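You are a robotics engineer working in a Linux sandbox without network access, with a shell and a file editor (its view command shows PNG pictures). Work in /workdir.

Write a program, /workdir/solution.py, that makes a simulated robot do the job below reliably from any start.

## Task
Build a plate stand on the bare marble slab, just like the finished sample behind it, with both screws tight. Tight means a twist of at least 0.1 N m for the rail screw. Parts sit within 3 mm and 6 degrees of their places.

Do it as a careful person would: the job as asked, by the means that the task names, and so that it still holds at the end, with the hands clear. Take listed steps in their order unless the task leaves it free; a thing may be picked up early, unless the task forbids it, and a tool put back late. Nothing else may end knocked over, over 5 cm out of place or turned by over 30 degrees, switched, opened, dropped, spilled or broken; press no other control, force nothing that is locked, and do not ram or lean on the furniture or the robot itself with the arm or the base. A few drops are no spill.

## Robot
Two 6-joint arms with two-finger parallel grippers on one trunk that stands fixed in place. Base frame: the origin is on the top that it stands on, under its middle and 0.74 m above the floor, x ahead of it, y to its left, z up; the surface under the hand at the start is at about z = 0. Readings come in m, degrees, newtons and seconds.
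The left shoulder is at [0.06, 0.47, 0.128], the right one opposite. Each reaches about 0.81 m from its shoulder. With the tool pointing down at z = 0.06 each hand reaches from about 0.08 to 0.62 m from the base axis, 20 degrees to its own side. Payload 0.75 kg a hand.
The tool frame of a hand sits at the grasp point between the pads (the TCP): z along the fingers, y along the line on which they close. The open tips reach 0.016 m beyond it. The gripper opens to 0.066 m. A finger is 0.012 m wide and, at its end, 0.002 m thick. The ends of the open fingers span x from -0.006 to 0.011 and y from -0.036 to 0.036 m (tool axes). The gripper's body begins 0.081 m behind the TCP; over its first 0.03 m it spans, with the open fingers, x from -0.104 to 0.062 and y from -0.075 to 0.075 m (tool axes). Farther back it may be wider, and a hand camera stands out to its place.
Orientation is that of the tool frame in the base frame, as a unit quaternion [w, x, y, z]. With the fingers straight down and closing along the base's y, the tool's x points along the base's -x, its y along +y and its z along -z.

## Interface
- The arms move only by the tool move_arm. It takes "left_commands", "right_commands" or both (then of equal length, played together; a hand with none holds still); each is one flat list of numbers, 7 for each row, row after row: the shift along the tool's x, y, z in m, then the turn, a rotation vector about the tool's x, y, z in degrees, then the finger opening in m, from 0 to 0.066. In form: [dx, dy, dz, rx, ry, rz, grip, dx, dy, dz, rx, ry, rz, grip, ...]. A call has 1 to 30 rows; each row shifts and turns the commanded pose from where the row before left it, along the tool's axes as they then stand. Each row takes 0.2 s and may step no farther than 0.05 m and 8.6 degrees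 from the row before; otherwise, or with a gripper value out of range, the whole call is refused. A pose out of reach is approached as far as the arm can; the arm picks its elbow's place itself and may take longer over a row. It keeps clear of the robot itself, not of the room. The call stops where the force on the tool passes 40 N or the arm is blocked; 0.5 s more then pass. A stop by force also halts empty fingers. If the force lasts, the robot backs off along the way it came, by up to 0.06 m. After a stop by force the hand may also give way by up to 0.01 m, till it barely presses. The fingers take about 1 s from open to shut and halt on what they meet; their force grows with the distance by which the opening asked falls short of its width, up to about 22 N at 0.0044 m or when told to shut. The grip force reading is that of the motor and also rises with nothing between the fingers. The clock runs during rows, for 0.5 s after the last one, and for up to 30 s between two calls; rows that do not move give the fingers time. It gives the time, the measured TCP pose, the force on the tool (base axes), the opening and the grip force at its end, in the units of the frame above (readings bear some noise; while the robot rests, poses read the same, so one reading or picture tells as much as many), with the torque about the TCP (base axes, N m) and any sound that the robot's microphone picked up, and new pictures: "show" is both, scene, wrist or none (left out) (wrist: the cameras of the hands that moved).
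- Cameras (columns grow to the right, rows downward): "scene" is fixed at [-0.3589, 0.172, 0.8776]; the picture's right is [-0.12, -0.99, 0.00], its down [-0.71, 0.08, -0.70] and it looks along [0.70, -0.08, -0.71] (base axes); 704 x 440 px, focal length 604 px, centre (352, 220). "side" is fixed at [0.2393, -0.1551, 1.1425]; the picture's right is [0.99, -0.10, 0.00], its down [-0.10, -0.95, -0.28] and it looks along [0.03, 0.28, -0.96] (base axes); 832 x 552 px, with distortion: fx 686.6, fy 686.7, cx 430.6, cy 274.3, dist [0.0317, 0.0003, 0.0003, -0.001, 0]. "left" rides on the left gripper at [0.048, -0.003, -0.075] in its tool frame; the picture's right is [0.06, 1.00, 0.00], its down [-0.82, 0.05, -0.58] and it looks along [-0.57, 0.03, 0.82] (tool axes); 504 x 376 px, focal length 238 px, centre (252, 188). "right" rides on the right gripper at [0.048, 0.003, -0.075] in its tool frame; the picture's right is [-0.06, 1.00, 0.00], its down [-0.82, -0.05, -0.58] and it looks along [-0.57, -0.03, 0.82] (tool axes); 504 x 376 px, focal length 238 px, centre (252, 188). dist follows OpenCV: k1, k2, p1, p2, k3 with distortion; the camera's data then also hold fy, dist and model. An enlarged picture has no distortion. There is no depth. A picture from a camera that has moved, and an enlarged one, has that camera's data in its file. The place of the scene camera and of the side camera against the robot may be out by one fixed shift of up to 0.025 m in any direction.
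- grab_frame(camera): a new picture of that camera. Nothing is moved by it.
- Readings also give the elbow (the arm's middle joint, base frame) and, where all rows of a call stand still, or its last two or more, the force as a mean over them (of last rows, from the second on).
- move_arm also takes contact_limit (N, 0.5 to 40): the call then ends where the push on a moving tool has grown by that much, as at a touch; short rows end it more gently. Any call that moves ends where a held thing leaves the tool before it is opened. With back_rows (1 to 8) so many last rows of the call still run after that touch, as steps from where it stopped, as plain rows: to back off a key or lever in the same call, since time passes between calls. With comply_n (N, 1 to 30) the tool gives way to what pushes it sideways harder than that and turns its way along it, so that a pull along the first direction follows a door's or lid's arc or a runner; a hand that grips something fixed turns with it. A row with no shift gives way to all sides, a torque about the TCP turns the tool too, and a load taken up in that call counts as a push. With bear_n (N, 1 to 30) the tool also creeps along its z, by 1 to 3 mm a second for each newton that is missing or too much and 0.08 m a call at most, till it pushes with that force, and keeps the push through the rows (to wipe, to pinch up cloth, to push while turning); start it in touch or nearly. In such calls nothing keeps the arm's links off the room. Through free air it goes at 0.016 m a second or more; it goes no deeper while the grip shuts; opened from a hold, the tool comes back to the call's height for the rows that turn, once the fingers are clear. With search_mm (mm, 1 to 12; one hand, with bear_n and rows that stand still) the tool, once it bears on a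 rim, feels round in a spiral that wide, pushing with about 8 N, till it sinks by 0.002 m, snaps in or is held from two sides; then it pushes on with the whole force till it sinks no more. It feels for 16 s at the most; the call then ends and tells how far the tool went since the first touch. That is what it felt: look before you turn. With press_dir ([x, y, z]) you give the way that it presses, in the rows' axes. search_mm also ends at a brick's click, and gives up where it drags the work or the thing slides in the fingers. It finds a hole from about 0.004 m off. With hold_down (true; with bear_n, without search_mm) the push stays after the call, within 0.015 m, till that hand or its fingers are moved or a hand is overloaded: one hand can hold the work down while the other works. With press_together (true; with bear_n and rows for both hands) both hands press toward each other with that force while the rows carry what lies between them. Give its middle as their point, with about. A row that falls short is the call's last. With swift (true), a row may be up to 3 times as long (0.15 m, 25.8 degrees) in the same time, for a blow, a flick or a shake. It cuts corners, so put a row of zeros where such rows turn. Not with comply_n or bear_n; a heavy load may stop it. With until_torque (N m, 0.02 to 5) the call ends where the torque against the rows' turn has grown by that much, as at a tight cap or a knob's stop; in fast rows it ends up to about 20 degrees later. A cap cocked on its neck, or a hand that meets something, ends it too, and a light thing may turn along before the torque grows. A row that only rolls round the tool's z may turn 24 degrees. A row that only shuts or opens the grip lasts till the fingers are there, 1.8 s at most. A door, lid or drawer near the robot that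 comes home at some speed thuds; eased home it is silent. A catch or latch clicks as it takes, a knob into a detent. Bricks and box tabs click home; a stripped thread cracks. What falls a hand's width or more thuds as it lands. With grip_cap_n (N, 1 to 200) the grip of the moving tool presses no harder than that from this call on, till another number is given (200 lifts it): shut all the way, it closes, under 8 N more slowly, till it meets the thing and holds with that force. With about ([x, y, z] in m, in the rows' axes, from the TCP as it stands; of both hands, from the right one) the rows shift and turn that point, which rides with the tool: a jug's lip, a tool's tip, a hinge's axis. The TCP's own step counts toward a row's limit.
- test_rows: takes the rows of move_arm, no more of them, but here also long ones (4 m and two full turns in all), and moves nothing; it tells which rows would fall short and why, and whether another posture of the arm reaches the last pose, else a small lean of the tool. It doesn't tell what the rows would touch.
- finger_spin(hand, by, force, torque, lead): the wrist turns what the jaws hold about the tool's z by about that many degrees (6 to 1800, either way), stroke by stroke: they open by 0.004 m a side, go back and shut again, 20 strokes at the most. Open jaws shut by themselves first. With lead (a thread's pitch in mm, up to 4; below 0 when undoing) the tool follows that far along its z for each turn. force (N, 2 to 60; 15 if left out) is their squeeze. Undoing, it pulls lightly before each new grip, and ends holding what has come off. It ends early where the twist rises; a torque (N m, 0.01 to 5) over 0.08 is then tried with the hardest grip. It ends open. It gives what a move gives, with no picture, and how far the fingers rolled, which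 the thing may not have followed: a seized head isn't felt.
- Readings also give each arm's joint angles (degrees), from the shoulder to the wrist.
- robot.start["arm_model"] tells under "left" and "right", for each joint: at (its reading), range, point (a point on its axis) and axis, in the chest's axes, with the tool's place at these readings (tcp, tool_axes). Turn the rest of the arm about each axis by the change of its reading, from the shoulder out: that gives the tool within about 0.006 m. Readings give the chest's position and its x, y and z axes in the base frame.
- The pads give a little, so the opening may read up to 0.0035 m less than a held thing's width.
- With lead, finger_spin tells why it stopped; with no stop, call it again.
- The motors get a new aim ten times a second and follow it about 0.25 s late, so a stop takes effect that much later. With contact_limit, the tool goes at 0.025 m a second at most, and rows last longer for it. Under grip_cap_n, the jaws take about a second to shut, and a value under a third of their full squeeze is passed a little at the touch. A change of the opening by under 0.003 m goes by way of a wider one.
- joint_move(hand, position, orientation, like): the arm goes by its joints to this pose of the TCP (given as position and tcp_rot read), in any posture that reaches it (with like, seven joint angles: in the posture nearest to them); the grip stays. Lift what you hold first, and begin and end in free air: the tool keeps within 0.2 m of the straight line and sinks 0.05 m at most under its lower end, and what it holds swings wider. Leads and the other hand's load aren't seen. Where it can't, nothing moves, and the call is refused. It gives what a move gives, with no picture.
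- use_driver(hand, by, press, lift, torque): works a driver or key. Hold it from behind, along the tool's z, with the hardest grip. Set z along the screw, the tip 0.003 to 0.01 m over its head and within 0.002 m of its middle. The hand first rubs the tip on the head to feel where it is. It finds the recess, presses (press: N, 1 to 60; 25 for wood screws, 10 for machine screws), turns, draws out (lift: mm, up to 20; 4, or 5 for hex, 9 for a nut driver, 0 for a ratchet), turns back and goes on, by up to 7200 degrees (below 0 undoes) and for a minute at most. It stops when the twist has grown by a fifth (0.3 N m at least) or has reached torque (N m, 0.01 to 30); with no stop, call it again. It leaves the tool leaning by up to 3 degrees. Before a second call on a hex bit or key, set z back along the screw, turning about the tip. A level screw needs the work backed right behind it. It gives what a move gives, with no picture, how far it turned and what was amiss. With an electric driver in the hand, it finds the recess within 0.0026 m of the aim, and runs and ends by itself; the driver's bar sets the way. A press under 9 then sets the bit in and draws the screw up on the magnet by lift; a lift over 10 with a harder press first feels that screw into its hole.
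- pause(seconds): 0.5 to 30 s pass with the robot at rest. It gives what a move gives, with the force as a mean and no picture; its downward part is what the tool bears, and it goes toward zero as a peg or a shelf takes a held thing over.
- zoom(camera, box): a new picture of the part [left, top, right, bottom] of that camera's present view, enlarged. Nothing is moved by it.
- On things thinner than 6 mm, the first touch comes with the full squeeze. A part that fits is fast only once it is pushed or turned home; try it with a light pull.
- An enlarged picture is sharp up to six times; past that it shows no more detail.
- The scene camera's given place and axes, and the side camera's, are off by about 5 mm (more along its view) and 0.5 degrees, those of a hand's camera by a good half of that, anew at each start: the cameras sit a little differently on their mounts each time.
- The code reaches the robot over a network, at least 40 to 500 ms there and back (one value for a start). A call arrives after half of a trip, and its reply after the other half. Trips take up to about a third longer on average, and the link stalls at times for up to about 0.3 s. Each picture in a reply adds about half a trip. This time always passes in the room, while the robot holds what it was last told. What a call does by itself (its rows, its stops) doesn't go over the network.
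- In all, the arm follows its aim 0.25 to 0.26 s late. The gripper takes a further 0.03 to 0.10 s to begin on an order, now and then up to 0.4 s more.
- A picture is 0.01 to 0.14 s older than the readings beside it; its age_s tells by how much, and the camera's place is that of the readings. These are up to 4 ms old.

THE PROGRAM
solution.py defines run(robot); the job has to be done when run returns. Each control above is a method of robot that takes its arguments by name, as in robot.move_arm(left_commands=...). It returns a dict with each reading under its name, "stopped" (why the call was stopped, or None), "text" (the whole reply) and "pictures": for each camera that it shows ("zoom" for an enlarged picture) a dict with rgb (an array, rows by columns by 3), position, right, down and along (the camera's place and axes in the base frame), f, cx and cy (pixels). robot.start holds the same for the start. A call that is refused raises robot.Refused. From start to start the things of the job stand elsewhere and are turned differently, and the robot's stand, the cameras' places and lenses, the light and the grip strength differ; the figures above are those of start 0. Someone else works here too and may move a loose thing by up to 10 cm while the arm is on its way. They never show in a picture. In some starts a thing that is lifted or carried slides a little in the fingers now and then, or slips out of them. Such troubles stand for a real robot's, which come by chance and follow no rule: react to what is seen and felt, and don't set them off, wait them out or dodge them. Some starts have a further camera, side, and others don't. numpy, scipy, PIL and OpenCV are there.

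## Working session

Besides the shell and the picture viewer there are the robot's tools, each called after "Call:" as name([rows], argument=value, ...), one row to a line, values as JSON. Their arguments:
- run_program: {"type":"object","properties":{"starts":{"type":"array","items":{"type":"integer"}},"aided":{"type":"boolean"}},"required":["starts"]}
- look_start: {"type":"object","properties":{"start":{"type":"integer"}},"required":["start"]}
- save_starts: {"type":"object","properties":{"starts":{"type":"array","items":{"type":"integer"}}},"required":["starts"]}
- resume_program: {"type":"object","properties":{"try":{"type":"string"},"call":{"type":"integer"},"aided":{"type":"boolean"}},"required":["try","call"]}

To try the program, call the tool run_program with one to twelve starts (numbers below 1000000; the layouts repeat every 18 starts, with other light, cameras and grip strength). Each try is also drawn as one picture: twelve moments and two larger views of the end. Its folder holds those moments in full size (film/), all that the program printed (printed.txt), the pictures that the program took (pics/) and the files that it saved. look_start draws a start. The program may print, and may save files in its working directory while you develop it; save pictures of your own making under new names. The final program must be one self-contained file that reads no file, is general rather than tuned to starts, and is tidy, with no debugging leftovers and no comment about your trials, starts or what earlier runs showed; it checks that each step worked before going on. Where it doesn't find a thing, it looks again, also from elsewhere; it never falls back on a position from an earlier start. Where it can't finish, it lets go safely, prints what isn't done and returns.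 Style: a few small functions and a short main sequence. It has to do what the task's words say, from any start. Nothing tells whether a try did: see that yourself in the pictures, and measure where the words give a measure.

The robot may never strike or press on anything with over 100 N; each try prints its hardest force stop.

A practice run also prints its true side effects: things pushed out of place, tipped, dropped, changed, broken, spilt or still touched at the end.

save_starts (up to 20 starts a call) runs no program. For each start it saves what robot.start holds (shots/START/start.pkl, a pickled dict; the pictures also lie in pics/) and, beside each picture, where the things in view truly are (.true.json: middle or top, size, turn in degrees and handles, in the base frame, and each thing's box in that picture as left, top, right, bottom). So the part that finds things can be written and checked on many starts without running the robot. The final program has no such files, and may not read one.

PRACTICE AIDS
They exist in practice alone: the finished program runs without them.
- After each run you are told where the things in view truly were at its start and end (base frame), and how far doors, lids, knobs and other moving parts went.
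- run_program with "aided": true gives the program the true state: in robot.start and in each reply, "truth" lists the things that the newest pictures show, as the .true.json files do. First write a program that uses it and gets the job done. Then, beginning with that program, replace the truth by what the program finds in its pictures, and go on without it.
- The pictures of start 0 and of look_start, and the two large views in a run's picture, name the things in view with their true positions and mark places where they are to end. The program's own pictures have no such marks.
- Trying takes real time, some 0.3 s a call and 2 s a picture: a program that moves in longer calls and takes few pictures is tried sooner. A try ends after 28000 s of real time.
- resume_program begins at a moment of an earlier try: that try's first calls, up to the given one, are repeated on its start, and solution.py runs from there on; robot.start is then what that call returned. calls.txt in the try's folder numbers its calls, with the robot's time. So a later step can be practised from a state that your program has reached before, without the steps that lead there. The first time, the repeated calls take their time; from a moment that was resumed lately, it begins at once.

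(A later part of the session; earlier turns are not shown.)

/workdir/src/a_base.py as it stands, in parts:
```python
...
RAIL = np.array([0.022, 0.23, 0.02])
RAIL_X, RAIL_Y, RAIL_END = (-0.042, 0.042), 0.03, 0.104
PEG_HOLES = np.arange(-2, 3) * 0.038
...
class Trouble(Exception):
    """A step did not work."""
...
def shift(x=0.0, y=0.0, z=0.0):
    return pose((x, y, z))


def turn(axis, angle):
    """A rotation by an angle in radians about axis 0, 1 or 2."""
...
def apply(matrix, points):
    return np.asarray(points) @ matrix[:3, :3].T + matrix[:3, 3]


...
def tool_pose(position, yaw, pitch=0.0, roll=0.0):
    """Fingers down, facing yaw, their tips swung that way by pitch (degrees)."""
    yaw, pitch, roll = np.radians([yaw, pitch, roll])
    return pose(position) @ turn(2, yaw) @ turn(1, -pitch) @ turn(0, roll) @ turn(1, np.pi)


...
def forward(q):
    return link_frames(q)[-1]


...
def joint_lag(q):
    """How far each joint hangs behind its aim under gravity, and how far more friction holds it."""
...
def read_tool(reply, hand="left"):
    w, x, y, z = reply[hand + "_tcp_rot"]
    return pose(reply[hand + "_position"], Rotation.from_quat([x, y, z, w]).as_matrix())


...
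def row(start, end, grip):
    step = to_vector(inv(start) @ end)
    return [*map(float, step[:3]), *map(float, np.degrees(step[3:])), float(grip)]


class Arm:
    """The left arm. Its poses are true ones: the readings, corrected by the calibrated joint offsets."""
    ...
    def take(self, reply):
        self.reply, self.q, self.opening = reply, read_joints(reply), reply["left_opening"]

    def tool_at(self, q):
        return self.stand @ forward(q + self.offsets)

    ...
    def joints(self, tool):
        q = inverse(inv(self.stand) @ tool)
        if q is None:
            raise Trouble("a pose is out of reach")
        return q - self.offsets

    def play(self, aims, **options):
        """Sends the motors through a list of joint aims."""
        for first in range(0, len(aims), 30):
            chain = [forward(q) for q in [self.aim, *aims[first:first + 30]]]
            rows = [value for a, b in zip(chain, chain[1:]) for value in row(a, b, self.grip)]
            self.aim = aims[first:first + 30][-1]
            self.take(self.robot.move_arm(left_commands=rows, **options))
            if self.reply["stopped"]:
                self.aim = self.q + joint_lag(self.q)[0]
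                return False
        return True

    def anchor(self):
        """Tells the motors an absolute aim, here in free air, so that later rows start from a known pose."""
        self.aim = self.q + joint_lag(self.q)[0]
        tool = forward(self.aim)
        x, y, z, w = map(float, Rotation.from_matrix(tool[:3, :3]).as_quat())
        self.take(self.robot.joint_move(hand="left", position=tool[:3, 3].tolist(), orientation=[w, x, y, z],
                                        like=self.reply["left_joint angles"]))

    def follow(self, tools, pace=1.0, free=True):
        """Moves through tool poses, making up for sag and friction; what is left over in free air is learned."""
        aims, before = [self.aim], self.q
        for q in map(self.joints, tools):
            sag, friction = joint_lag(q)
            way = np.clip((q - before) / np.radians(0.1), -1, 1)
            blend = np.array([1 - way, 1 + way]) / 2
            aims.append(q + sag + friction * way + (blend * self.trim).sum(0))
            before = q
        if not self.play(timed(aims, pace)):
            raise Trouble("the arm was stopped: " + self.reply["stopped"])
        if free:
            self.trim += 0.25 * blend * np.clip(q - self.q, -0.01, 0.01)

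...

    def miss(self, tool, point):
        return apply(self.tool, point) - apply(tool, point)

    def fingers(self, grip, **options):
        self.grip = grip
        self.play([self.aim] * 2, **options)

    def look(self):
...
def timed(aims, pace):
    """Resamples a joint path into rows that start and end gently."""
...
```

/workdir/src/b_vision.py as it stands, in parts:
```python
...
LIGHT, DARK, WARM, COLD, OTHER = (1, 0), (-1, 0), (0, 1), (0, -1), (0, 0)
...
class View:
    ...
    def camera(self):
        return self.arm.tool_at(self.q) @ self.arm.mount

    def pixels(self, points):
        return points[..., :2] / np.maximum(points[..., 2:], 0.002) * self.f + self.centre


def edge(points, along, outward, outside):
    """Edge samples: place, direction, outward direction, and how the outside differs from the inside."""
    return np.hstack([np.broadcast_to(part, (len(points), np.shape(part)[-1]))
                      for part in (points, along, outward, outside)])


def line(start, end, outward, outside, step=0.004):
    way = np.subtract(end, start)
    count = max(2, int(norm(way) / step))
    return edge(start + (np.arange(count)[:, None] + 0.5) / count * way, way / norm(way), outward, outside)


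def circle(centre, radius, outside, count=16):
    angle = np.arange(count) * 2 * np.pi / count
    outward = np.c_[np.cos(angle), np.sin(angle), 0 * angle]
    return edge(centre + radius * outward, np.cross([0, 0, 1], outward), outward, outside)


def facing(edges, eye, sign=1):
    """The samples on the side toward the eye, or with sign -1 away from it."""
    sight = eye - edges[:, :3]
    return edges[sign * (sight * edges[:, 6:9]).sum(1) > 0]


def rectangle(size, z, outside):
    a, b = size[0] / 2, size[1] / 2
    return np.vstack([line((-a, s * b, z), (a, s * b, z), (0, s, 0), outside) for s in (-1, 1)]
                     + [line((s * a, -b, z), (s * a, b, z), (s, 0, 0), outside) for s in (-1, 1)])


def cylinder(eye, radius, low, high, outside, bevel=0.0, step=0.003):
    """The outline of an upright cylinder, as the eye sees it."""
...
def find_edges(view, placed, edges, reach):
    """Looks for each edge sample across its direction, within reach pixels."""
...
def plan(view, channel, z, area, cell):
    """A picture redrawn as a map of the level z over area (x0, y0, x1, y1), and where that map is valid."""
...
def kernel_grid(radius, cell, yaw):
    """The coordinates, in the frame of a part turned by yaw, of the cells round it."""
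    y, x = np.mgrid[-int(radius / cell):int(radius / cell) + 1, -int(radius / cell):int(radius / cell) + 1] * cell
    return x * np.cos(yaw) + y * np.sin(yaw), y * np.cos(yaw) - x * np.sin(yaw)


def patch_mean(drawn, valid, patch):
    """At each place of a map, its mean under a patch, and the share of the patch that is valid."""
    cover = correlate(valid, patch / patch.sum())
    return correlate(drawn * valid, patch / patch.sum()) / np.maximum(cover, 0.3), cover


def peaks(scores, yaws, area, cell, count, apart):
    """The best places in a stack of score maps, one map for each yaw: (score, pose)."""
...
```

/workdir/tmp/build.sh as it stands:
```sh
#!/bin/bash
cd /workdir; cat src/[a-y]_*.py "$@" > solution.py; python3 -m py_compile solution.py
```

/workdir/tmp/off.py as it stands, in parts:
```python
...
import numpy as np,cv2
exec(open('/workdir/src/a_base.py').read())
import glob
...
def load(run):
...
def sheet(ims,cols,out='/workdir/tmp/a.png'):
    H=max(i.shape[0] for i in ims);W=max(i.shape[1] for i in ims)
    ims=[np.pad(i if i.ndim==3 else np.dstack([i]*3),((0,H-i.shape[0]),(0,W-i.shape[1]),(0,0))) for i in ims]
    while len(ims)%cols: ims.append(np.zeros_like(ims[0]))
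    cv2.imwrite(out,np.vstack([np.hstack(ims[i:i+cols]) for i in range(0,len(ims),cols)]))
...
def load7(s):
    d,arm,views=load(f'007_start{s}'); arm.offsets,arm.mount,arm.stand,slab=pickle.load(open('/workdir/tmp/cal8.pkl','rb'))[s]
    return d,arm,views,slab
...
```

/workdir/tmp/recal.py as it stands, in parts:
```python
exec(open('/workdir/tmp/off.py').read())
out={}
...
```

View /workdir/tmp/a.png

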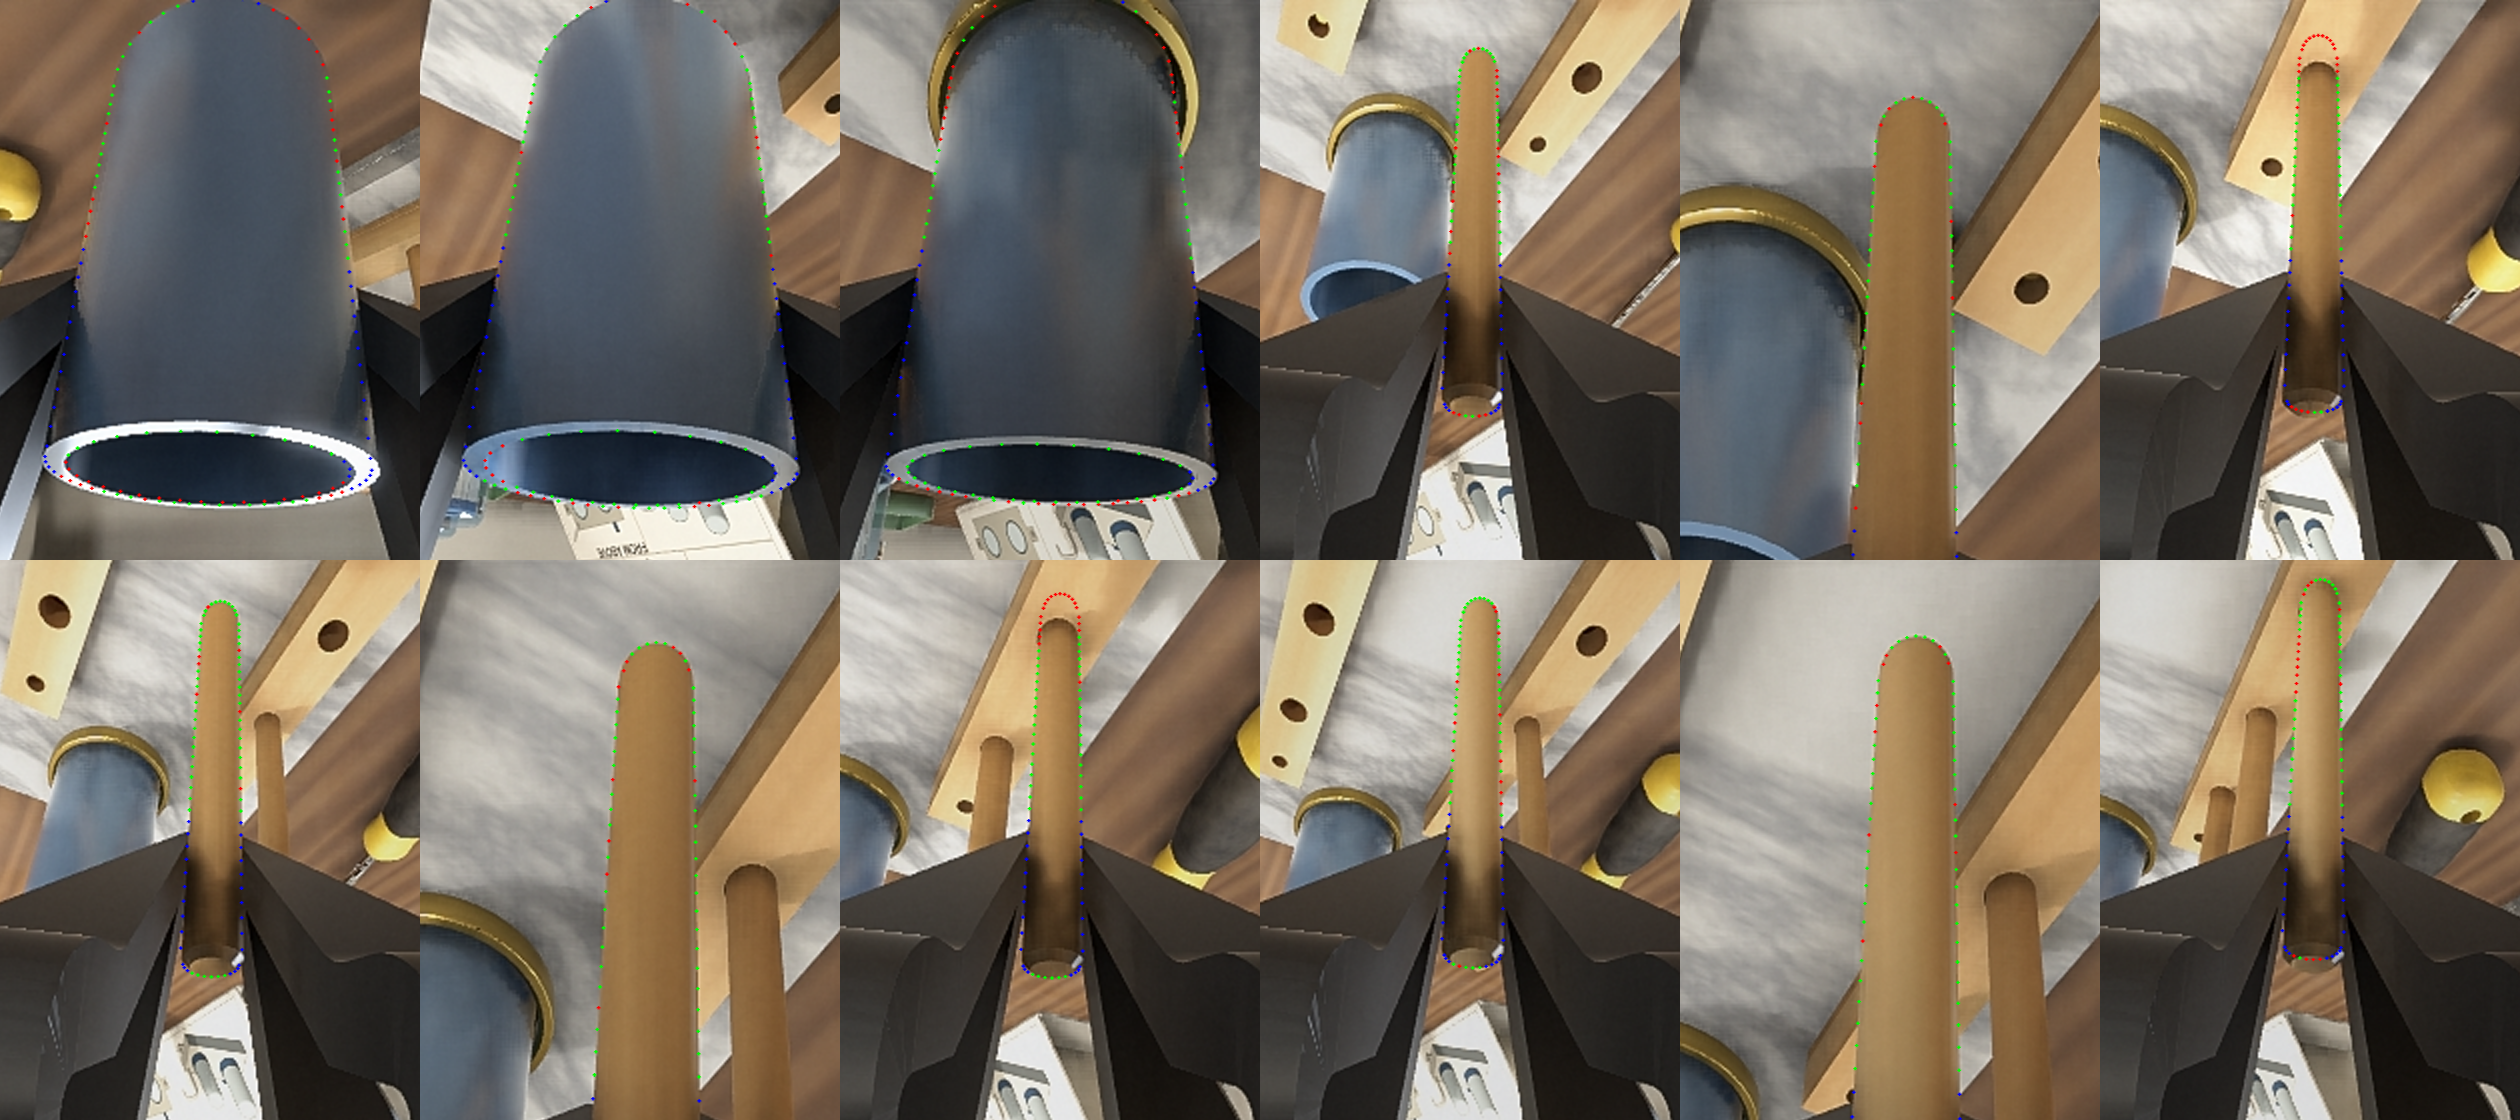

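```bash
cd /workdir && cat >> tmp/off.py <<'E'
def bundle(V,make,x,scale,reaches=(4,3,2,2)):
    """make(x,eye)->edges in world; fits x over views"""
    x=np.array(x,float)
    for reach in reaches:
        rows=[]
        for v in V:
            C=v.camera; eye=C[:3,3]; E=make(x,eye); vis,fo,seen,n=find_edges(v,inv(C),E,reach)
            if fo.sum()>5: rows.append((v,inv(C),eye,len(E),fo,seen[fo],n[fo]))
        def err(x):
            out=[]
            for v,P,eye,N,fo,seen,n in rows:
                E=make(x,eye); out.append(((v.pixels(apply(P,E[fo,:3]))-seen)*n).sum(1))
            return np.concatenate(out)
        x=least_squares(err,x,loss='cauchy',f_scale=.4,x_scale=scale,diff_step=None).x
    return x,err(x)
E
python3 - <<'E' 2>&1 | grep -v Warn
exec(open('/workdir/tmp/off.py').read())
def mk(x,eye):
    c=np.r_[x[:2],0]; e=eye-c; a=np.arctan2(e[1],e[0])
    def arc(r,z,a0,a1,o,n=14):
        t=a+np.linspace(a0,a1,n); out=np.c_[np.cos(t),np.sin(t),0*t]
        return edge(c+r*out+(0,0,z),np.cross([0,0,1],out),out,o)
    return np.vstack([arc(x[3],x[2],-1.3,1.3,DARK),arc(x[3],x[2],1.6,4.7,WARM),arc(x[4],x[2],0,6.1,LIGHT,28),arc(x[5],0.001,-1.2,1.2,WARM)])
for s in (0,1,2,9,12,13,15):
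    d,arm,views,slab=load7(s); t=[t for t in d['start']['truth'] if 'beaker' in t['name']][0]
    sx={9:(.25,.05),13:(.25,0)}.get(s,(.35,0)); c=apply(slab@shift(-sx[0],-sx[1]),t['centre'])
    x,e=bundle(views,mk,[c[0],c[1],.085,.025,.022,.025],.001)
    print(s,(x-np.r_[c[:2],0,0,0,0])*1000,len(e),np.median(abs(e)))
print('block holes')
d,arm,views=load('019_start0'); slab=np.array(d['slab']); W=slab@shift(-.35)
arm.offsets,arm.mount,arm.stand=(np.array(d[k]) for k in('offsets','mount','stand'))
print([ (v.i,v.camera[:3,3].round(2)) for v in views if v.camera[1,3]>.3])
E
```

```text
0 [ 0.21  0.08 85.24 24.91 21.77 24.45] 535 0.1371643649540727
1 [-0.46  0.03 85.13 25.12 21.76 24.54] 546 0.2142758113971208
2 [-0.16 -0.47 85.45 25.   21.73 24.59] 566 0.1850522910749663
9 [ 0.34 -0.18 84.93 24.93 21.69 24.72] 356 0.1513690026212952
12 [ 0.42 -0.06 85.2  25.16 21.65 24.5 ] 382 0.16304082465022496
13 [ 0.3   0.12 85.46 24.91 21.66 24.35] 396 0.1710342686539227
15 [ 0.18  0.32 85.27 25.02 21.73 24.5 ] 431 0.14557842536948926
block holes
[(34, array([0.22, 0.48, 0.2 ])), (56, array([0.23, 0.44, 0.2 ])), (78, array([0.24, 0.41, 0.2 ])), (106, array([0.17, 0.47, 0.16])), (134, array([0.18, 0.43, 0.17])), (162, array([0.19, 0.4 , 0.16]))]
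```

```bash
cd /workdir && cat > src/d_parts.py <<'E'
# ---------------------------------------------------------------- the parts

NEAR = np.repeat([0.003, 0.012], 3)
FLAT = np.array([0.006, 0.006, 0.001, 0.005, 0.005, 0.05])
AREA, CELL = (-0.08, -0.2, 0.7, 0.68), 0.002
BLOCK_TOP = 0.02


def rail_edges(eye):
    holes = [circle((0, y, RAIL[2]), 0.00515, WARM) for y in PEG_HOLES]
    ends = [circle((0, y, RAIL[2]), 0.0033, WARM, 12) for y in (-RAIL_END, RAIL_END)]
    return np.vstack([rectangle(RAIL, RAIL[2], COLD), *holes, *ends])


def peg_edges(length):
    return lambda eye: cylinder(eye, 0.005, 0, length, OTHER, 0.002)


def screw_edges(eye):
    return np.vstack([cylinder(eye, 0.003, 0, 0.024, WARM, 0.0006, 0.0015), cylinder(eye, 0.0055, 0.028, 0.032, WARM, 0.0008, 0.001)])


def beaker_edges(eye):
    rim = circle((0, 0, 0.085), 0.025, DARK, 40)
    return np.vstack([cylinder(eye, 0.0249, 0, 0.0855, (0.5, 1), 0.0015), facing(rim, eye),
                      circle((0, 0, 0.085), 0.0218, LIGHT, 40)])


def spot_map(views, z, radius, outside):
    """How much each place on the level z looks like a disc that differs so from what is round it."""
    distance = np.hypot(*kernel_grid(radius + 0.006, CELL, 0))
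    total, weights = 0, 0.05
    for view in views:
        channel = outside[0] * np.log(view.bright + 0.01) + outside[1] * view.warm / (view.bright + 0.01)
        drawn, valid = plan(view, channel, z, AREA, CELL)
        disc, disc_seen = patch_mean(drawn, valid, distance < radius - 0.0005)
        around, around_seen = patch_mean(drawn, valid, (radius + 0.001 < distance) & (distance < radius + 0.006))
        weight = disc_seen * around_seen > 0.9
        total, weights = total + weight * np.clip(around - disc, -0.5, 0.5), weights + weight
    return np.float32(total / weights)


def spot(views, marks, yaws, count=6):
    """Likely poses of a thing that shows as discs: (x, y, z, radius, outside)."""
    maps = {kind: spot_map(views, *kind) for kind in {mark[2:] for mark in marks}}
    scores = []
    for yaw in yaws:
        steps = apply(turn(2, yaw), [(*mark[:2], 0) for mark in marks])[:, :2] / CELL
        layers = [cv2.warpAffine(maps[mark[2:]], np.c_[np.eye(2), -step], maps[mark[2:]].shape[::-1])
                  for mark, step in zip(marks, steps)]
        scores.append(np.mean(layers, 0) - 0.5 * np.std(layers, 0))
    return peaks(scores, yaws, AREA, CELL, count, 0.012)
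E
cat > tmp/t_spot.py <<'E'
exec(open('/workdir/tmp/off.py').read())
import time
RM=[(0,y,.02,.005,LIGHT) for y in PEG_HOLES]+[(0,y,.02,.0033,LIGHT) for y in (-RAIL_END,RAIL_END)]
ys=np.arange(-2,3)*.036
BM=[(-.024,y,.07,.005,DARK) for y in ys]+[(.024,y,.11,.005,DARK) for y in ys]+[(x,-.112,.037,.0055,WARM) for x in (-.024,.024)]
KM=[(0,0,.085,.025,WARM),(0,0,.04,.025,WARM),(0,0,.001,.025,WARM)]
for s in (0,1,2,9,12,13,15,16):
    d,arm,views,slab=load7(s); T=d['start']['truth']; sx={9:(.25,.05),13:(.25,0)}.get(s,(.35,0)); W=slab@shift(-sx[0],-sx[1])
    V=views[9:13]; t0=time.time()
    def show(found,truth):
        return ' '.join('%.2f%s'%(sc,(lambda e:'(%.0f)'%e if e<45 else '')(min(norm(p[:2,3]-apply(W,c)[:2])*1000 for c in truth))) for sc,p in found)
    print(s,'rail ',show(spot(V,RM,np.radians(np.arange(0,180,2))),[t['centre'] for t in T if 'beech' in t['name']]))
    print(s,'block',show(spot(V,BM,np.radians(np.arange(0,360,2))),[np.mean([t['centre'] for t in T if 'peg' in t['name']],0)]))
    print(s,'beakr',show(spot(V,KM,[0]),[t['centre'] for t in T if 'beaker' in t['name']]), '%.1f s'%(time.time()-t0))
E
python3 tmp/t_spot.py
```

```text
0 rail  0.48(1) 0.48(1) 0.40(18) 0.40 0.39 0.38
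0 block 0.38(2) 0.25(35) 0.17(32) 0.17 0.14 0.14
0 beakr 0.49(2) 0.43(14) 0.40(12) 0.38(13) 0.36(15) 0.31(12) 2.2 s
1 rail  0.49 0.48 0.48(1) 0.48 0.47 0.47(1)
1 block 0.48(1) 0.21(33) 0.18(39) 0.17 0.14(19) 0.13
1 beakr 0.48(6) 0.40(8) 0.35(18) 0.34(8) 0.32(13) 0.30(17) 2.2 s
2 rail  0.47(1) 0.46(2) 0.40 0.40(24) 0.37 0.37
2 block 0.48(3) 0.24(34) 0.20(39) 0.17 0.14 0.14
2 beakr 0.49(7) 0.43(6) 0.35(12) 0.34(16) 0.33(17) 0.33(9) 2.3 s
9 rail  0.49 0.48 0.48 0.48(1) 0.48(16) 0.47(17)
9 block 0.33(7) 0.22 0.21 0.19(35) 0.18 0.18(37)
9 beakr 0.36(1) 0.31(12) 0.31(14) 0.24(23) 0.24(26) 0.23(11) 2.3 s
12 rail  0.48(1) 0.44(0) 0.42(17) 0.38 0.38(16) 0.37
12 block 0.45(2) 0.28(36) 0.27(33) 0.22 0.17 0.14
12 beakr 0.48(8) 0.44(5) 0.34(20) 0.30(11) 0.29(17) 0.24(12) 2.3 s
13 rail  0.49(0) 0.48 0.48 0.48 0.47 0.47(1)
13 block 0.24(2) 0.19 0.19 0.18 0.18 0.18
13 beakr 0.46(9) 0.43(4) 0.37(16) 0.30(12) 0.29(10) 0.28(20) 2.2 s
15 rail  0.49 0.48 0.48 0.48(19) 0.48(1) 0.48(0)
15 block 0.48(3) 0.26(38) 0.23(32) 0.17 0.17 0.15
15 beakr 0.31(12) 0.25(10) 0.21(24) 0.21 0.19 0.18 2.3 s
16 rail  0.48(1) 0.48(1) 0.40(16) 0.39(17) 0.38(18) 0.38(21)
16 block 0.41(2) 0.24(33) 0.24(37) 0.20 0.17 0.16
16 beakr 0.23(18) 0.19(20) 0.19 0.18(25) 0.17 0.16 2.3 s
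```

```bash
cd /workdir && python3 - <<'E'
s=open('/workdir/src/d_parts.py').read()
a=s.index('def spot_map'); b=s.index('def spot(')
s=s[:a]+'''def spot_map(views, z, radius, outside):
    """How much each place on the level z looks like a disc that differs so from what is round it."""
    x, y = kernel_grid(radius + 0.006, CELL, 0)
    distance, sector = np.hypot(x, y), np.round(np.arctan2(y, x) / (np.pi / 4)) % 4
    patches = [distance < radius - 0.0005] + [(abs(distance - radius - 0.003) < 0.0025) & (sector == k) for k in range(4)]
    total, weights = 0, 0.05
    for view in views:
        channel = outside[0] * np.log(view.bright + 0.01) + outside[1] * view.warm / (view.bright + 0.01)
        drawn, valid = plan(view, channel, z, AREA, CELL)
        means, seen = np.moveaxis([patch_mean(drawn, valid, patch) for patch in patches], 1, 0)
        weight = np.clip(2 * seen.min(0) - 0.8, 0, 1)
        total, weights = total + weight * np.clip(means[1:].min(0) - means[0], -0.2, 0.6), weights + weight
    return np.float32(total / weights)


'''+s[b:]
open('/workdir/src/d_parts.py','w').write(s)
E
python3 tmp/t_spot.py
```

```text
0 rail  0.56(1) 0.53(1) 0.14(41) 0.14(41) 0.12(39) 0.11(40)
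0 block 0.40(1) 0.21(35) 0.14(36) 0.10 0.09 0.04
0 beakr 0.19(1) 0.13(13) 0.05(12) 0.05(13) 0.04 0.04 2.5 s
1 rail  0.56(1) 0.56(1) 0.21 0.14(41) 0.12(40) 0.11(40)
1 block 0.54(1) 0.20(37) 0.17(36) 0.08 0.08 0.07
1 beakr 0.11(1) 0.09 0.08(15) 0.05 0.05 0.04(16) 2.7 s
2 rail  0.54(2) 0.54(1) 0.16(40) 0.14(41) 0.12(41) 0.11(40)
2 block 0.50(1) 0.22(36) 0.18(37) 0.11 0.10 0.09
2 beakr 0.17(3) 0.09(14) 0.07 0.04(9) 0.04(15) 0.03 2.6 s
9 rail  0.57(1) 0.39(2) 0.21 0.17(41) 0.16(41) 0.14
9 block 0.26(3) 0.11(38) 0.09 0.08(35) 0.04 0.02
9 beakr 0.13(1) 0.06 0.05(12) 0.04(12) 0.04 0.04(20) 2.6 s
12 rail  0.55(1) 0.48(0) 0.14(41) 0.13(41) 0.10 0.09(39)
12 block 0.45(2) 0.25(36) 0.21(35) 0.14 0.09 0.06
12 beakr 0.15(1) 0.06 0.04 0.04 0.03 0.03(16) 2.5 s
13 rail  0.58(0) 0.54(1) 0.15(42) 0.14(41) 0.13(37) 0.12
13 block 0.34(0) 0.17(37) 0.12(36) 0.09 0.07 0.06
13 beakr 0.15(4) 0.06(9) 0.05 0.04(11) 0.04 0.03 2.5 s
15 rail  0.57(0) 0.56(1) 0.16(40) 0.15(40) 0.13(41) 0.13(40)
15 block 0.54(1) 0.23(38) 0.20(34) 0.12 0.11 0.07
15 beakr 0.08(2) 0.06 0.06(17) 0.05 0.03 0.03 2.5 s
16 rail  0.56(1) 0.55(1) 0.12(40) 0.12(39) 0.11(41) 0.10(40)
16 block 0.43(1) 0.21(35) 0.19(37) 0.11 0.11 0.06
16 beakr 0.16(3) 0.16(15) 0.06(14) 0.05 0.04(11) 0.03 2.5 s
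```

```bash
cd /workdir && python3 - <<'E'
s=open('/workdir/src/d_parts.py').read()
s=s.replace("""        total, weights = total + weight * np.clip(means[1:].min(0) - means[0], -0.2, 0.6), weights + weight
""","""        contrast = 0.75 * means[1:].min(0) + 0.25 * means[1:].mean(0) - means[0]
        total, weights = total + weight * np.tanh(2 * contrast), weights + weight
""")
open('/workdir/src/d_parts.py','w').write(s)
E
python3 tmp/t_spot.py
```

```text
0 rail  0.91(1) 0.87(1) 0.23(41) 0.22(41) 0.19(41) 0.18(42)
0 block 0.63(1) 0.33(35) 0.17(34) 0.16 0.16 0.09
0 beakr 0.43(2) 0.35(15) 0.23(13) 0.18(12) 0.15(10) 0.14 3.3 s
1 rail  0.91(1) 0.89(1) 0.40 0.25(19) 0.24(41) 0.24(28)
1 block 0.86(1) 0.29(37) 0.21(38) 0.10 0.08 0.08
1 beakr 0.34(4) 0.27(15) 0.23(16) 0.18 0.15(9) 0.14 3.1 s
2 rail  0.89(2) 0.86(1) 0.31(26) 0.26(40) 0.26(31) 0.25(16)
2 block 0.78(1) 0.35(36) 0.28(37) 0.19 0.16 0.15
2 beakr 0.39(3) 0.29(15) 0.21(15) 0.18(10) 0.13 0.12 3.1 s
9 rail  0.94(1) 0.65(1) 0.40 0.30(41) 0.26(41) 0.23
9 block 0.59(3) 0.25(38) 0.21(37) 0.17 0.12 0.09
9 beakr 0.33(1) 0.23(12) 0.20(20) 0.16 0.14(14) 0.13(14) 3.3 s
12 rail  0.88(1) 0.79(0) 0.24(41) 0.24(41) 0.20 0.17(26)
12 block 0.73(2) 0.42(36) 0.33(35) 0.25 0.16 0.11
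12 beakr 0.38(2) 0.18(14) 0.18(16) 0.17(11) 0.16 0.12 3.2 s
13 rail  0.93(0) 0.88(1) 0.37 0.35 0.31(17) 0.28
13 block 0.58(0) 0.30(37) 0.22(34) 0.18 0.12 0.12
13 beakr 0.38(2) 0.29(11) 0.21(11) 0.16(12) 0.16 0.12(20) 3.2 s
15 rail  0.91(2) 0.89(0) 0.36(18) 0.31(15) 0.28(40) 0.27(20)
15 block 0.87(1) 0.38(38) 0.28(34) 0.18 0.16 0.13
15 beakr 0.29(2) 0.29(17) 0.17 0.16 0.15(10) 0.14(12) 2.9 s
16 rail  0.90(1) 0.89(1) 0.21(41) 0.20(41) 0.20(40) 0.16(17)
16 block 0.68(1) 0.32(35) 0.28(37) 0.19 0.15 0.10
16 beakr 0.44(4) 0.33(16) 0.28(16) 0.24(11) 0.19(12) 0.17(19) 3.0 s
```

```bash
cd /workdir && ls runs/019_start0/film; python3 - <<'E'
exec(open('/workdir/tmp/off.py').read())
import json
HB=[(-.006,.011,0,.006,0,.016),(-.008,.014,0,.016,-.02,0),(-.015,.02,0,.026,-.04,-.02),(-.03,.025,0,.043,-.081,-.04),(-.035,.035,None,.043,-.13,-.081),(-.104,.07,None,-.005,-.14,-.075)]
ims=[]
for s,cam in ((13,'scene'),(15,'side'),(12,'side'),(9,'scene')):
    st=pickle.load(open(f'/workdir/shots/{s}/start.pkl','rb')); p=st['pictures'][cam]
    R=np.array([p[k] for k in('right','down','along')]); 
    def px(P):
        c=(P-p['position'])@R.T; return c[:,:2]/c[:,2:]*p['f']+[p['cx'],p['cy']]
    T=read_tool(st); k=4; im=cv2.resize((255*(p['rgb'][:,:,::-1]/255.)**.6).astype('u1'),None,fx=k,fy=k,interpolation=cv2.INTER_CUBIC)
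    for x0,x1,y0,y1,z0,z1 in HB:
        for sg in ((1,-1) if y0 is not None else (1,)):
            ya,yb=(sg*(.033+y0),sg*(.033+y1)) if y0 is not None else (-.033-y1,.033+y1)
            C=np.array([(x,y,z) for x in(x0,x1) for y in(ya,yb) for z in(z0,z1)]); U=(px(apply(T,C))*k).astype(int)
            for a in range(8):
                for b in (1,2,4):
                    if a&b==0: cv2.line(im,tuple(map(int,U[a])),tuple(map(int,U[a|b])),(0,255,0),1,cv2.LINE_AA)
    c=(px(apply(T,[(0,0,-.08)]))[0]*k).astype(int); im=np.pad(im,((400,400),(400,400),(0,0))); ims.append(im[c[1]+100:c[1]+700,c[0]+80:c[0]+720])
sheet(ims,2)
E
```

```text
00_395s.png
01_417s.png
02_463s.png
03_489s.png
04_515s.png
05_573s.png
06_603s.png
07_670s.png
08_706s.png
09_745s.png
10_826s.png
11_842s.png
```

View /workdir/tmp/a.png

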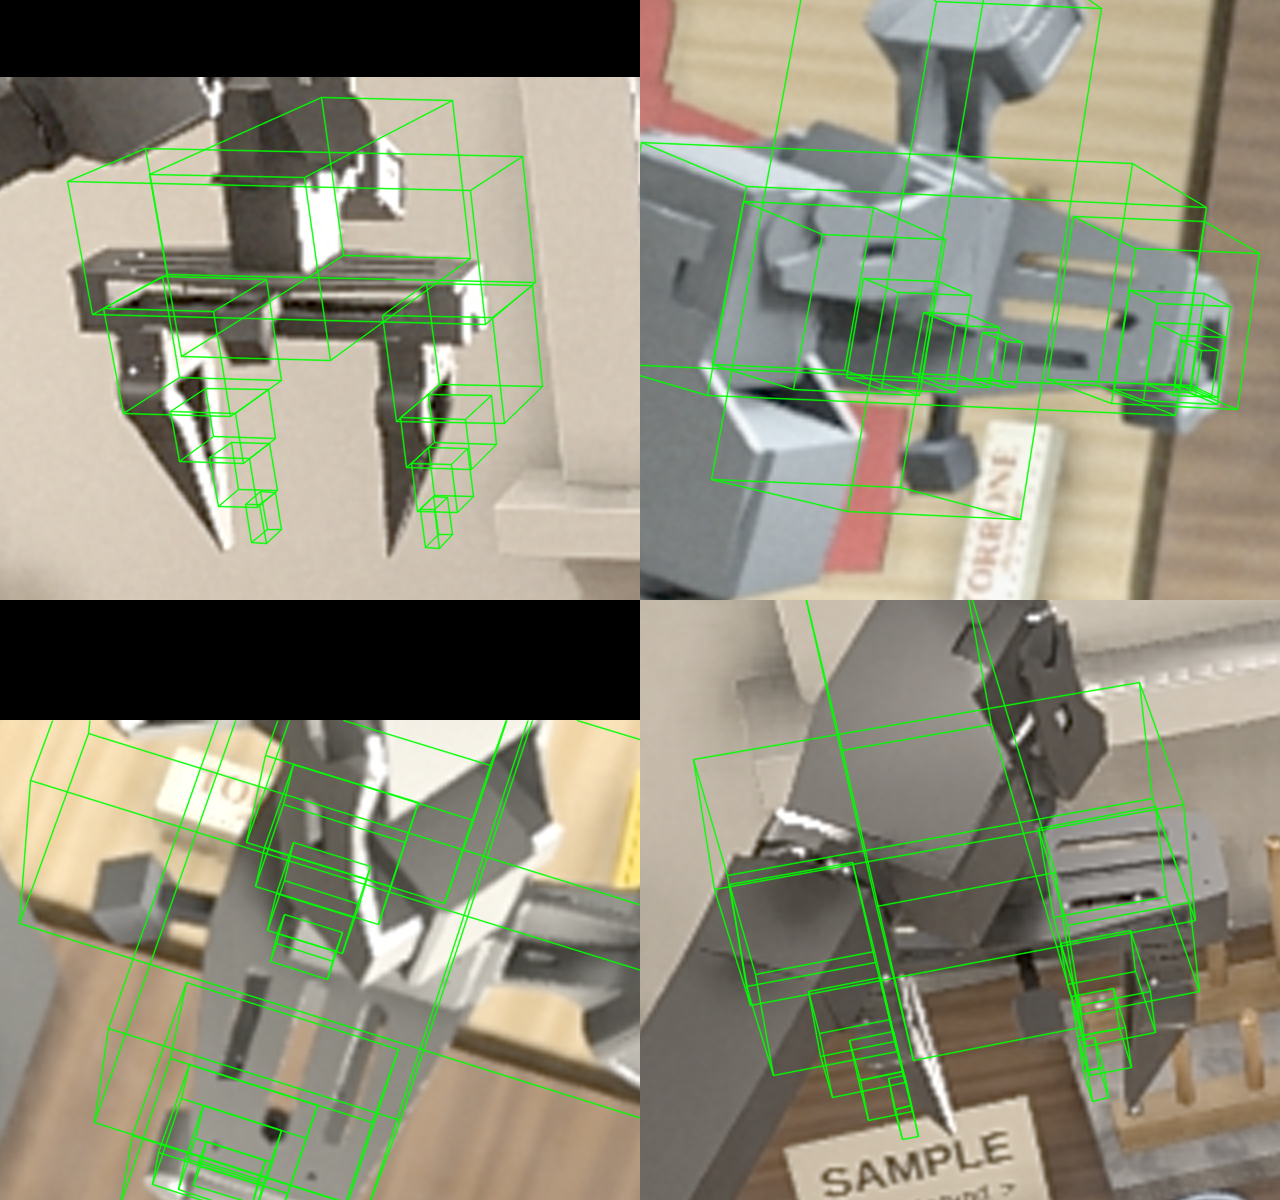

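```bash
cd /workdir && df -h . | tail -1 && python3 - <<'E'
s=open('/workdir/src/a_base.py').read()
a=s.index('    def play(self'); b=s.index('    def anchor(self)')
s=s[:a]+'''    def rows(self, aims):
        chain = [forward(q) for q in [self.aim, *aims]]
        return [value for a, b in zip(chain, chain[1:]) for value in row(a, b, self.grip)]

    def send(self, rows, **options):
        """Gives why the rows ended early, or None."""
        self.take(self.robot.move_arm(left_commands=rows, **options))
        why = self.reply["stopped"] or ("out of reach" if "out of reach" in self.reply["text"] else None)
        if why:
            self.aim, self.anchored = self.q + joint_lag(self.q)[0], False
        return why

    def play(self, aims, **options):
        """Sends the motors through a list of joint aims."""
        for first in range(0, len(aims), 30):
            rows, self.aim = self.rows(aims[first:first + 30]), aims[first:first + 30][-1]
            why = self.send(rows, **options)
            if why:
                raise Trouble("the arm was stopped: " + why)

'''+s[b:]
s=s.replace('''        self.aim = self.q + joint_lag(self.q)[0]
        tool = forward(self.aim)''','''        self.aim, self.anchored = self.q + joint_lag(self.q)[0], True
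        tool = forward(self.aim)''')
s=s.replace('''        if not self.play(timed(aims, pace)):
            raise Trouble("the arm was stopped: " + self.reply["stopped"])
''','''        self.play(timed(aims, pace))
''')
s=s.replace('''    def miss(self''','''    def sweep(self, tool):
        """Poses on the way to one, with the joints turning evenly and the height changing evenly."""
        start, end = self.q, self.joints(tool)
        parts = np.linspace(0, 1, int(np.degrees(abs(end - start).max()) / 3) + 3)
        path = [self.tool_at(start + (end - start) * part) for part in parts]
        heights = self.tool[2, 3] + parts * (tool[2, 3] - self.tool[2, 3])
        return [shift(z=max(0.0, z - step[2, 3])) @ step for step, z in zip(path, heights)]

    def can_reach(self, tools):
        """Whether the robot itself lets the hand go to the first pose and on through the others."""
        way = self.sweep(tools[0])
        aims = [self.joints(tool) for tool in way[::len(way) // 12 + 1] + list(tools)]
        return "short" not in self.robot.test_rows(left_commands=self.rows(aims))["text"]

    def miss(self''')
s=s.replace('''    def fingers(self, grip, **options):
        self.grip = grip
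        self.play([self.aim] * 2, **options)
''','''    def fingers(self, grip):
        self.grip = grip
        self.play([self.aim] * 2)
''')
open('/workdir/src/a_base.py','w').write(s)
E
cat > tmp/e5.py <<'E'
def run(robot):
    arm = Arm(robot)
    for p in (tool_pose((0.3,0.3,0.1),-40), tool_pose((0.15,0.44,0.05),-76,25), tool_pose((0.06,0.05,0.1),-90)):
        way = arm.sweep(shift(z=.1)@p)
        aims = [arm.joints(t) for t in way[::len(way)//12+1] + [shift(z=.1)@p, p]]
        r = robot.test_rows(left_commands=arm.rows(aims)); print(len(aims), r)
    arm.fingers(0); print(arm.reply['left_gripper_force'])
E
tmp/build.sh tmp/e5.py
```

```text
/dev/vda        252G  2.1G   80G   3% /
```

Call:
run_program(starts=[9], aided=true)

```text
start 9: the program ran to its end; ended at 5 s after 5 calls; force stops 0; side effects: none; picture: runs/020_start9/film.png
truly, at the start (base frame, m): beech rail middle [0.312, 0.397, 0.01], turned -97.0 degrees; short peg middle [0.075, 0.361, 0.039], turned 91.0 degrees; short peg middle [0.075, 0.325, 0.039], turned 91.0 degrees; short peg middle [0.075, 0.289, 0.039], turned 91.0 degrees; short peg middle [0.076, 0.253, 0.039], turned 91.0 degrees; short peg middle [0.076, 0.217, 0.039], turned 91.0 degrees; beech rail middle [0.402, 0.431, 0.01], turned -92.0 degrees; long peg middle [0.123, 0.361, 0.059], turned 91.0 degrees; long peg middle [0.123, 0.325, 0.059], turned 91.0 degrees; long peg middle [0.123, 0.289, 0.059], turned 91.0 degrees; long peg middle [0.124, 0.253, 0.059], turned 91.0 degrees; long peg middle [0.124, 0.217, 0.059], turned 91.0 degrees; cutlery beaker middle [0.389, 0.232, 0.043], turned -122.0 degrees; rail screw middle [0.077, 0.177, 0.022], turned 91.0 degrees; rail screw middle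 [0.125, 0.177, 0.022], turned 91.0 degrees; filter bowl middle [0.26, -0.482, 0.08], turned 13.0 degrees
truly, at the end (base frame, m): beech rail middle [0.312, 0.397, 0.01], turned -97.0 degrees; short peg middle [0.075, 0.361, 0.039], turned 91.0 degrees; short peg middle [0.075, 0.325, 0.039], turned 91.0 degrees; short peg middle [0.075, 0.289, 0.039], turned 91.0 degrees; short peg middle [0.076, 0.253, 0.039], turned 91.0 degrees; short peg middle [0.076, 0.217, 0.039], turned 91.0 degrees; beech rail middle [0.402, 0.431, 0.01], turned -92.0 degrees; long peg middle [0.123, 0.361, 0.059], turned 91.0 degrees; long peg middle [0.123, 0.325, 0.059], turned 91.0 degrees; long peg middle [0.123, 0.289, 0.059], turned 91.0 degrees; long peg middle [0.124, 0.253, 0.059], turned 91.0 degrees; long peg middle [0.124, 0.217, 0.059], turned 91.0 degrees; cutlery beaker middle [0.389, 0.232, 0.043], turned -122.0 degrees; rail screw middle [0.077, 0.177, 0.022], turned 91.0 degrees; rail screw middle [0.125, 0.177, 0.022], turned 91.0 degrees; filter bowl middle [0.26, -0.482, 0.08], turned 13.0 degrees
ame': 'filter bowl', 'centre': [0.26, -0.482, 0.08], 'size': [0.059, 0.059, 0.102], 'yaw': 13.0, 'tilt': 0, 'foot_top_z': [0.029, 0.132]}], 'pictures': {}}
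12 {'stopped': None, 'text': 'every row is in reach', 'every row is in reach': '', 'truth': [{'name': 'beech rail', 'centre': [0.312, 0.397, 0.01], 'size': [0.23, 0.022, 0.02], 'yaw': -97.0, 'tilt': 0, 'foot_top_z': [0.0, 0.02]}, {'name': 'short peg', 'centre': [0.075, 0.361, 0.039], 'size': [0.01, 0.01, 0.065], 'yaw': 91.0, 'tilt': 0, 'foot_top_z': [0.006, 0.071]}, {'name': 'short peg', 'centre': [0.075, 0.325, 0.039], 'size': [0.01, 0.01, 0.065], 'yaw': 91.0, 'tilt': 0, 'foot_top_z': [0.006, 0.071]}, {'name': 'short peg', 'centre': [0.075, 0.289, 0.039], 'size': [0.01, 0.01, 0.065], 'yaw': 91.0, 'tilt': 0, 'foot_top_z': [0.006, 0.071]}, {'name': 'short peg', 'centre': [0.076, 0.253, 0.039], 'size': [0.01, 0.01, 0.065], 'yaw': 91.0, 'tilt': 0, 'foot_top_z': [0.006, 0.071]}, {'name': 'short peg', 'centre': [0.076, 0.217, 0.039], 'size': [0.01, 0.01, 0.065], 'yaw': 91.0, 'tilt': 0, 'foot_top_z': [0.006, 0.071]}, {'name': 'beech rail', 'centre': [0.402, 0.431, 0.01], 'size': [0.23, 0.022, 0.02], 'yaw': -92.0, 'tilt': 0, 'foot_top_z': [0.0, 0.02]}, {'name': 'long peg', 'centre': [0.123, 0.361, 0.059], 'size': [0.01, 0.01, 0.105], 'yaw': 91.0, 'tilt': 0, 'foot_top_z': [0.006, 0.111]}, {'name': 'long peg', 'centre': [0.123, 0.325, 0.059], 'size': [0.01, 0.01, 0.105], 'yaw': 91.0, 'tilt': 0, 'foot_top_z': [0.006, 0.111]}, {'name': 'long peg', 'centre': [0.123, 0.289, 0.059], 'size': [0.01, 0.01, 0.105], 'yaw': 91.0, 'tilt': 0, 'foot_top_z': [0.006, 0.111]}, {'name': 'long peg', 'centre': [0.124, 0.253, 0.059], 'size': [0.01, 0.01, 0.105], 'yaw': 91.0, 'tilt': 0, 'foot_top_z': [0.006, 0.111]}, {'name': 'long peg', 'centre': [0.124, 0.217, 0.059], 'size': [0.01, 0.01, 0.105], 'yaw': 91.0, 'tilt': 0, 'foot_top_z': [0.006, 0.111]}, {'name': 'cutlery beaker', 'centre': [0.389, 0.232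, 0.043], 'size': [0.05, 0.05, 0.085], 'yaw': -122.0, 'tilt': 0, 'foot_top_z': [0.0, 0.085]}, {'name': 'rail screw', 'centre': [0.077, 0.177, 0.022], 'size': [0.011, 0.011, 0.032], 'yaw': 91.0, 'tilt': 0, 'foot_top_z': [0.006, 0.038]}, {'name': 'rail screw', 'centre': [0.125, 0.177, 0.022], 'size': [0.011, 0.011, 0.032], 'yaw': 91.0, 'tilt': 0, 'foot_top_z': [0.006, 0.038]}, {'name': 'filter bowl', 'centre': [0.26, -0.482, 0.08], 'size': [0.059, 0.059, 0.102], 'yaw': 13.0, 'tilt': 0, 'foot_top_z': [0.029, 0.132]}], 'pictures': {}}
26.1
```

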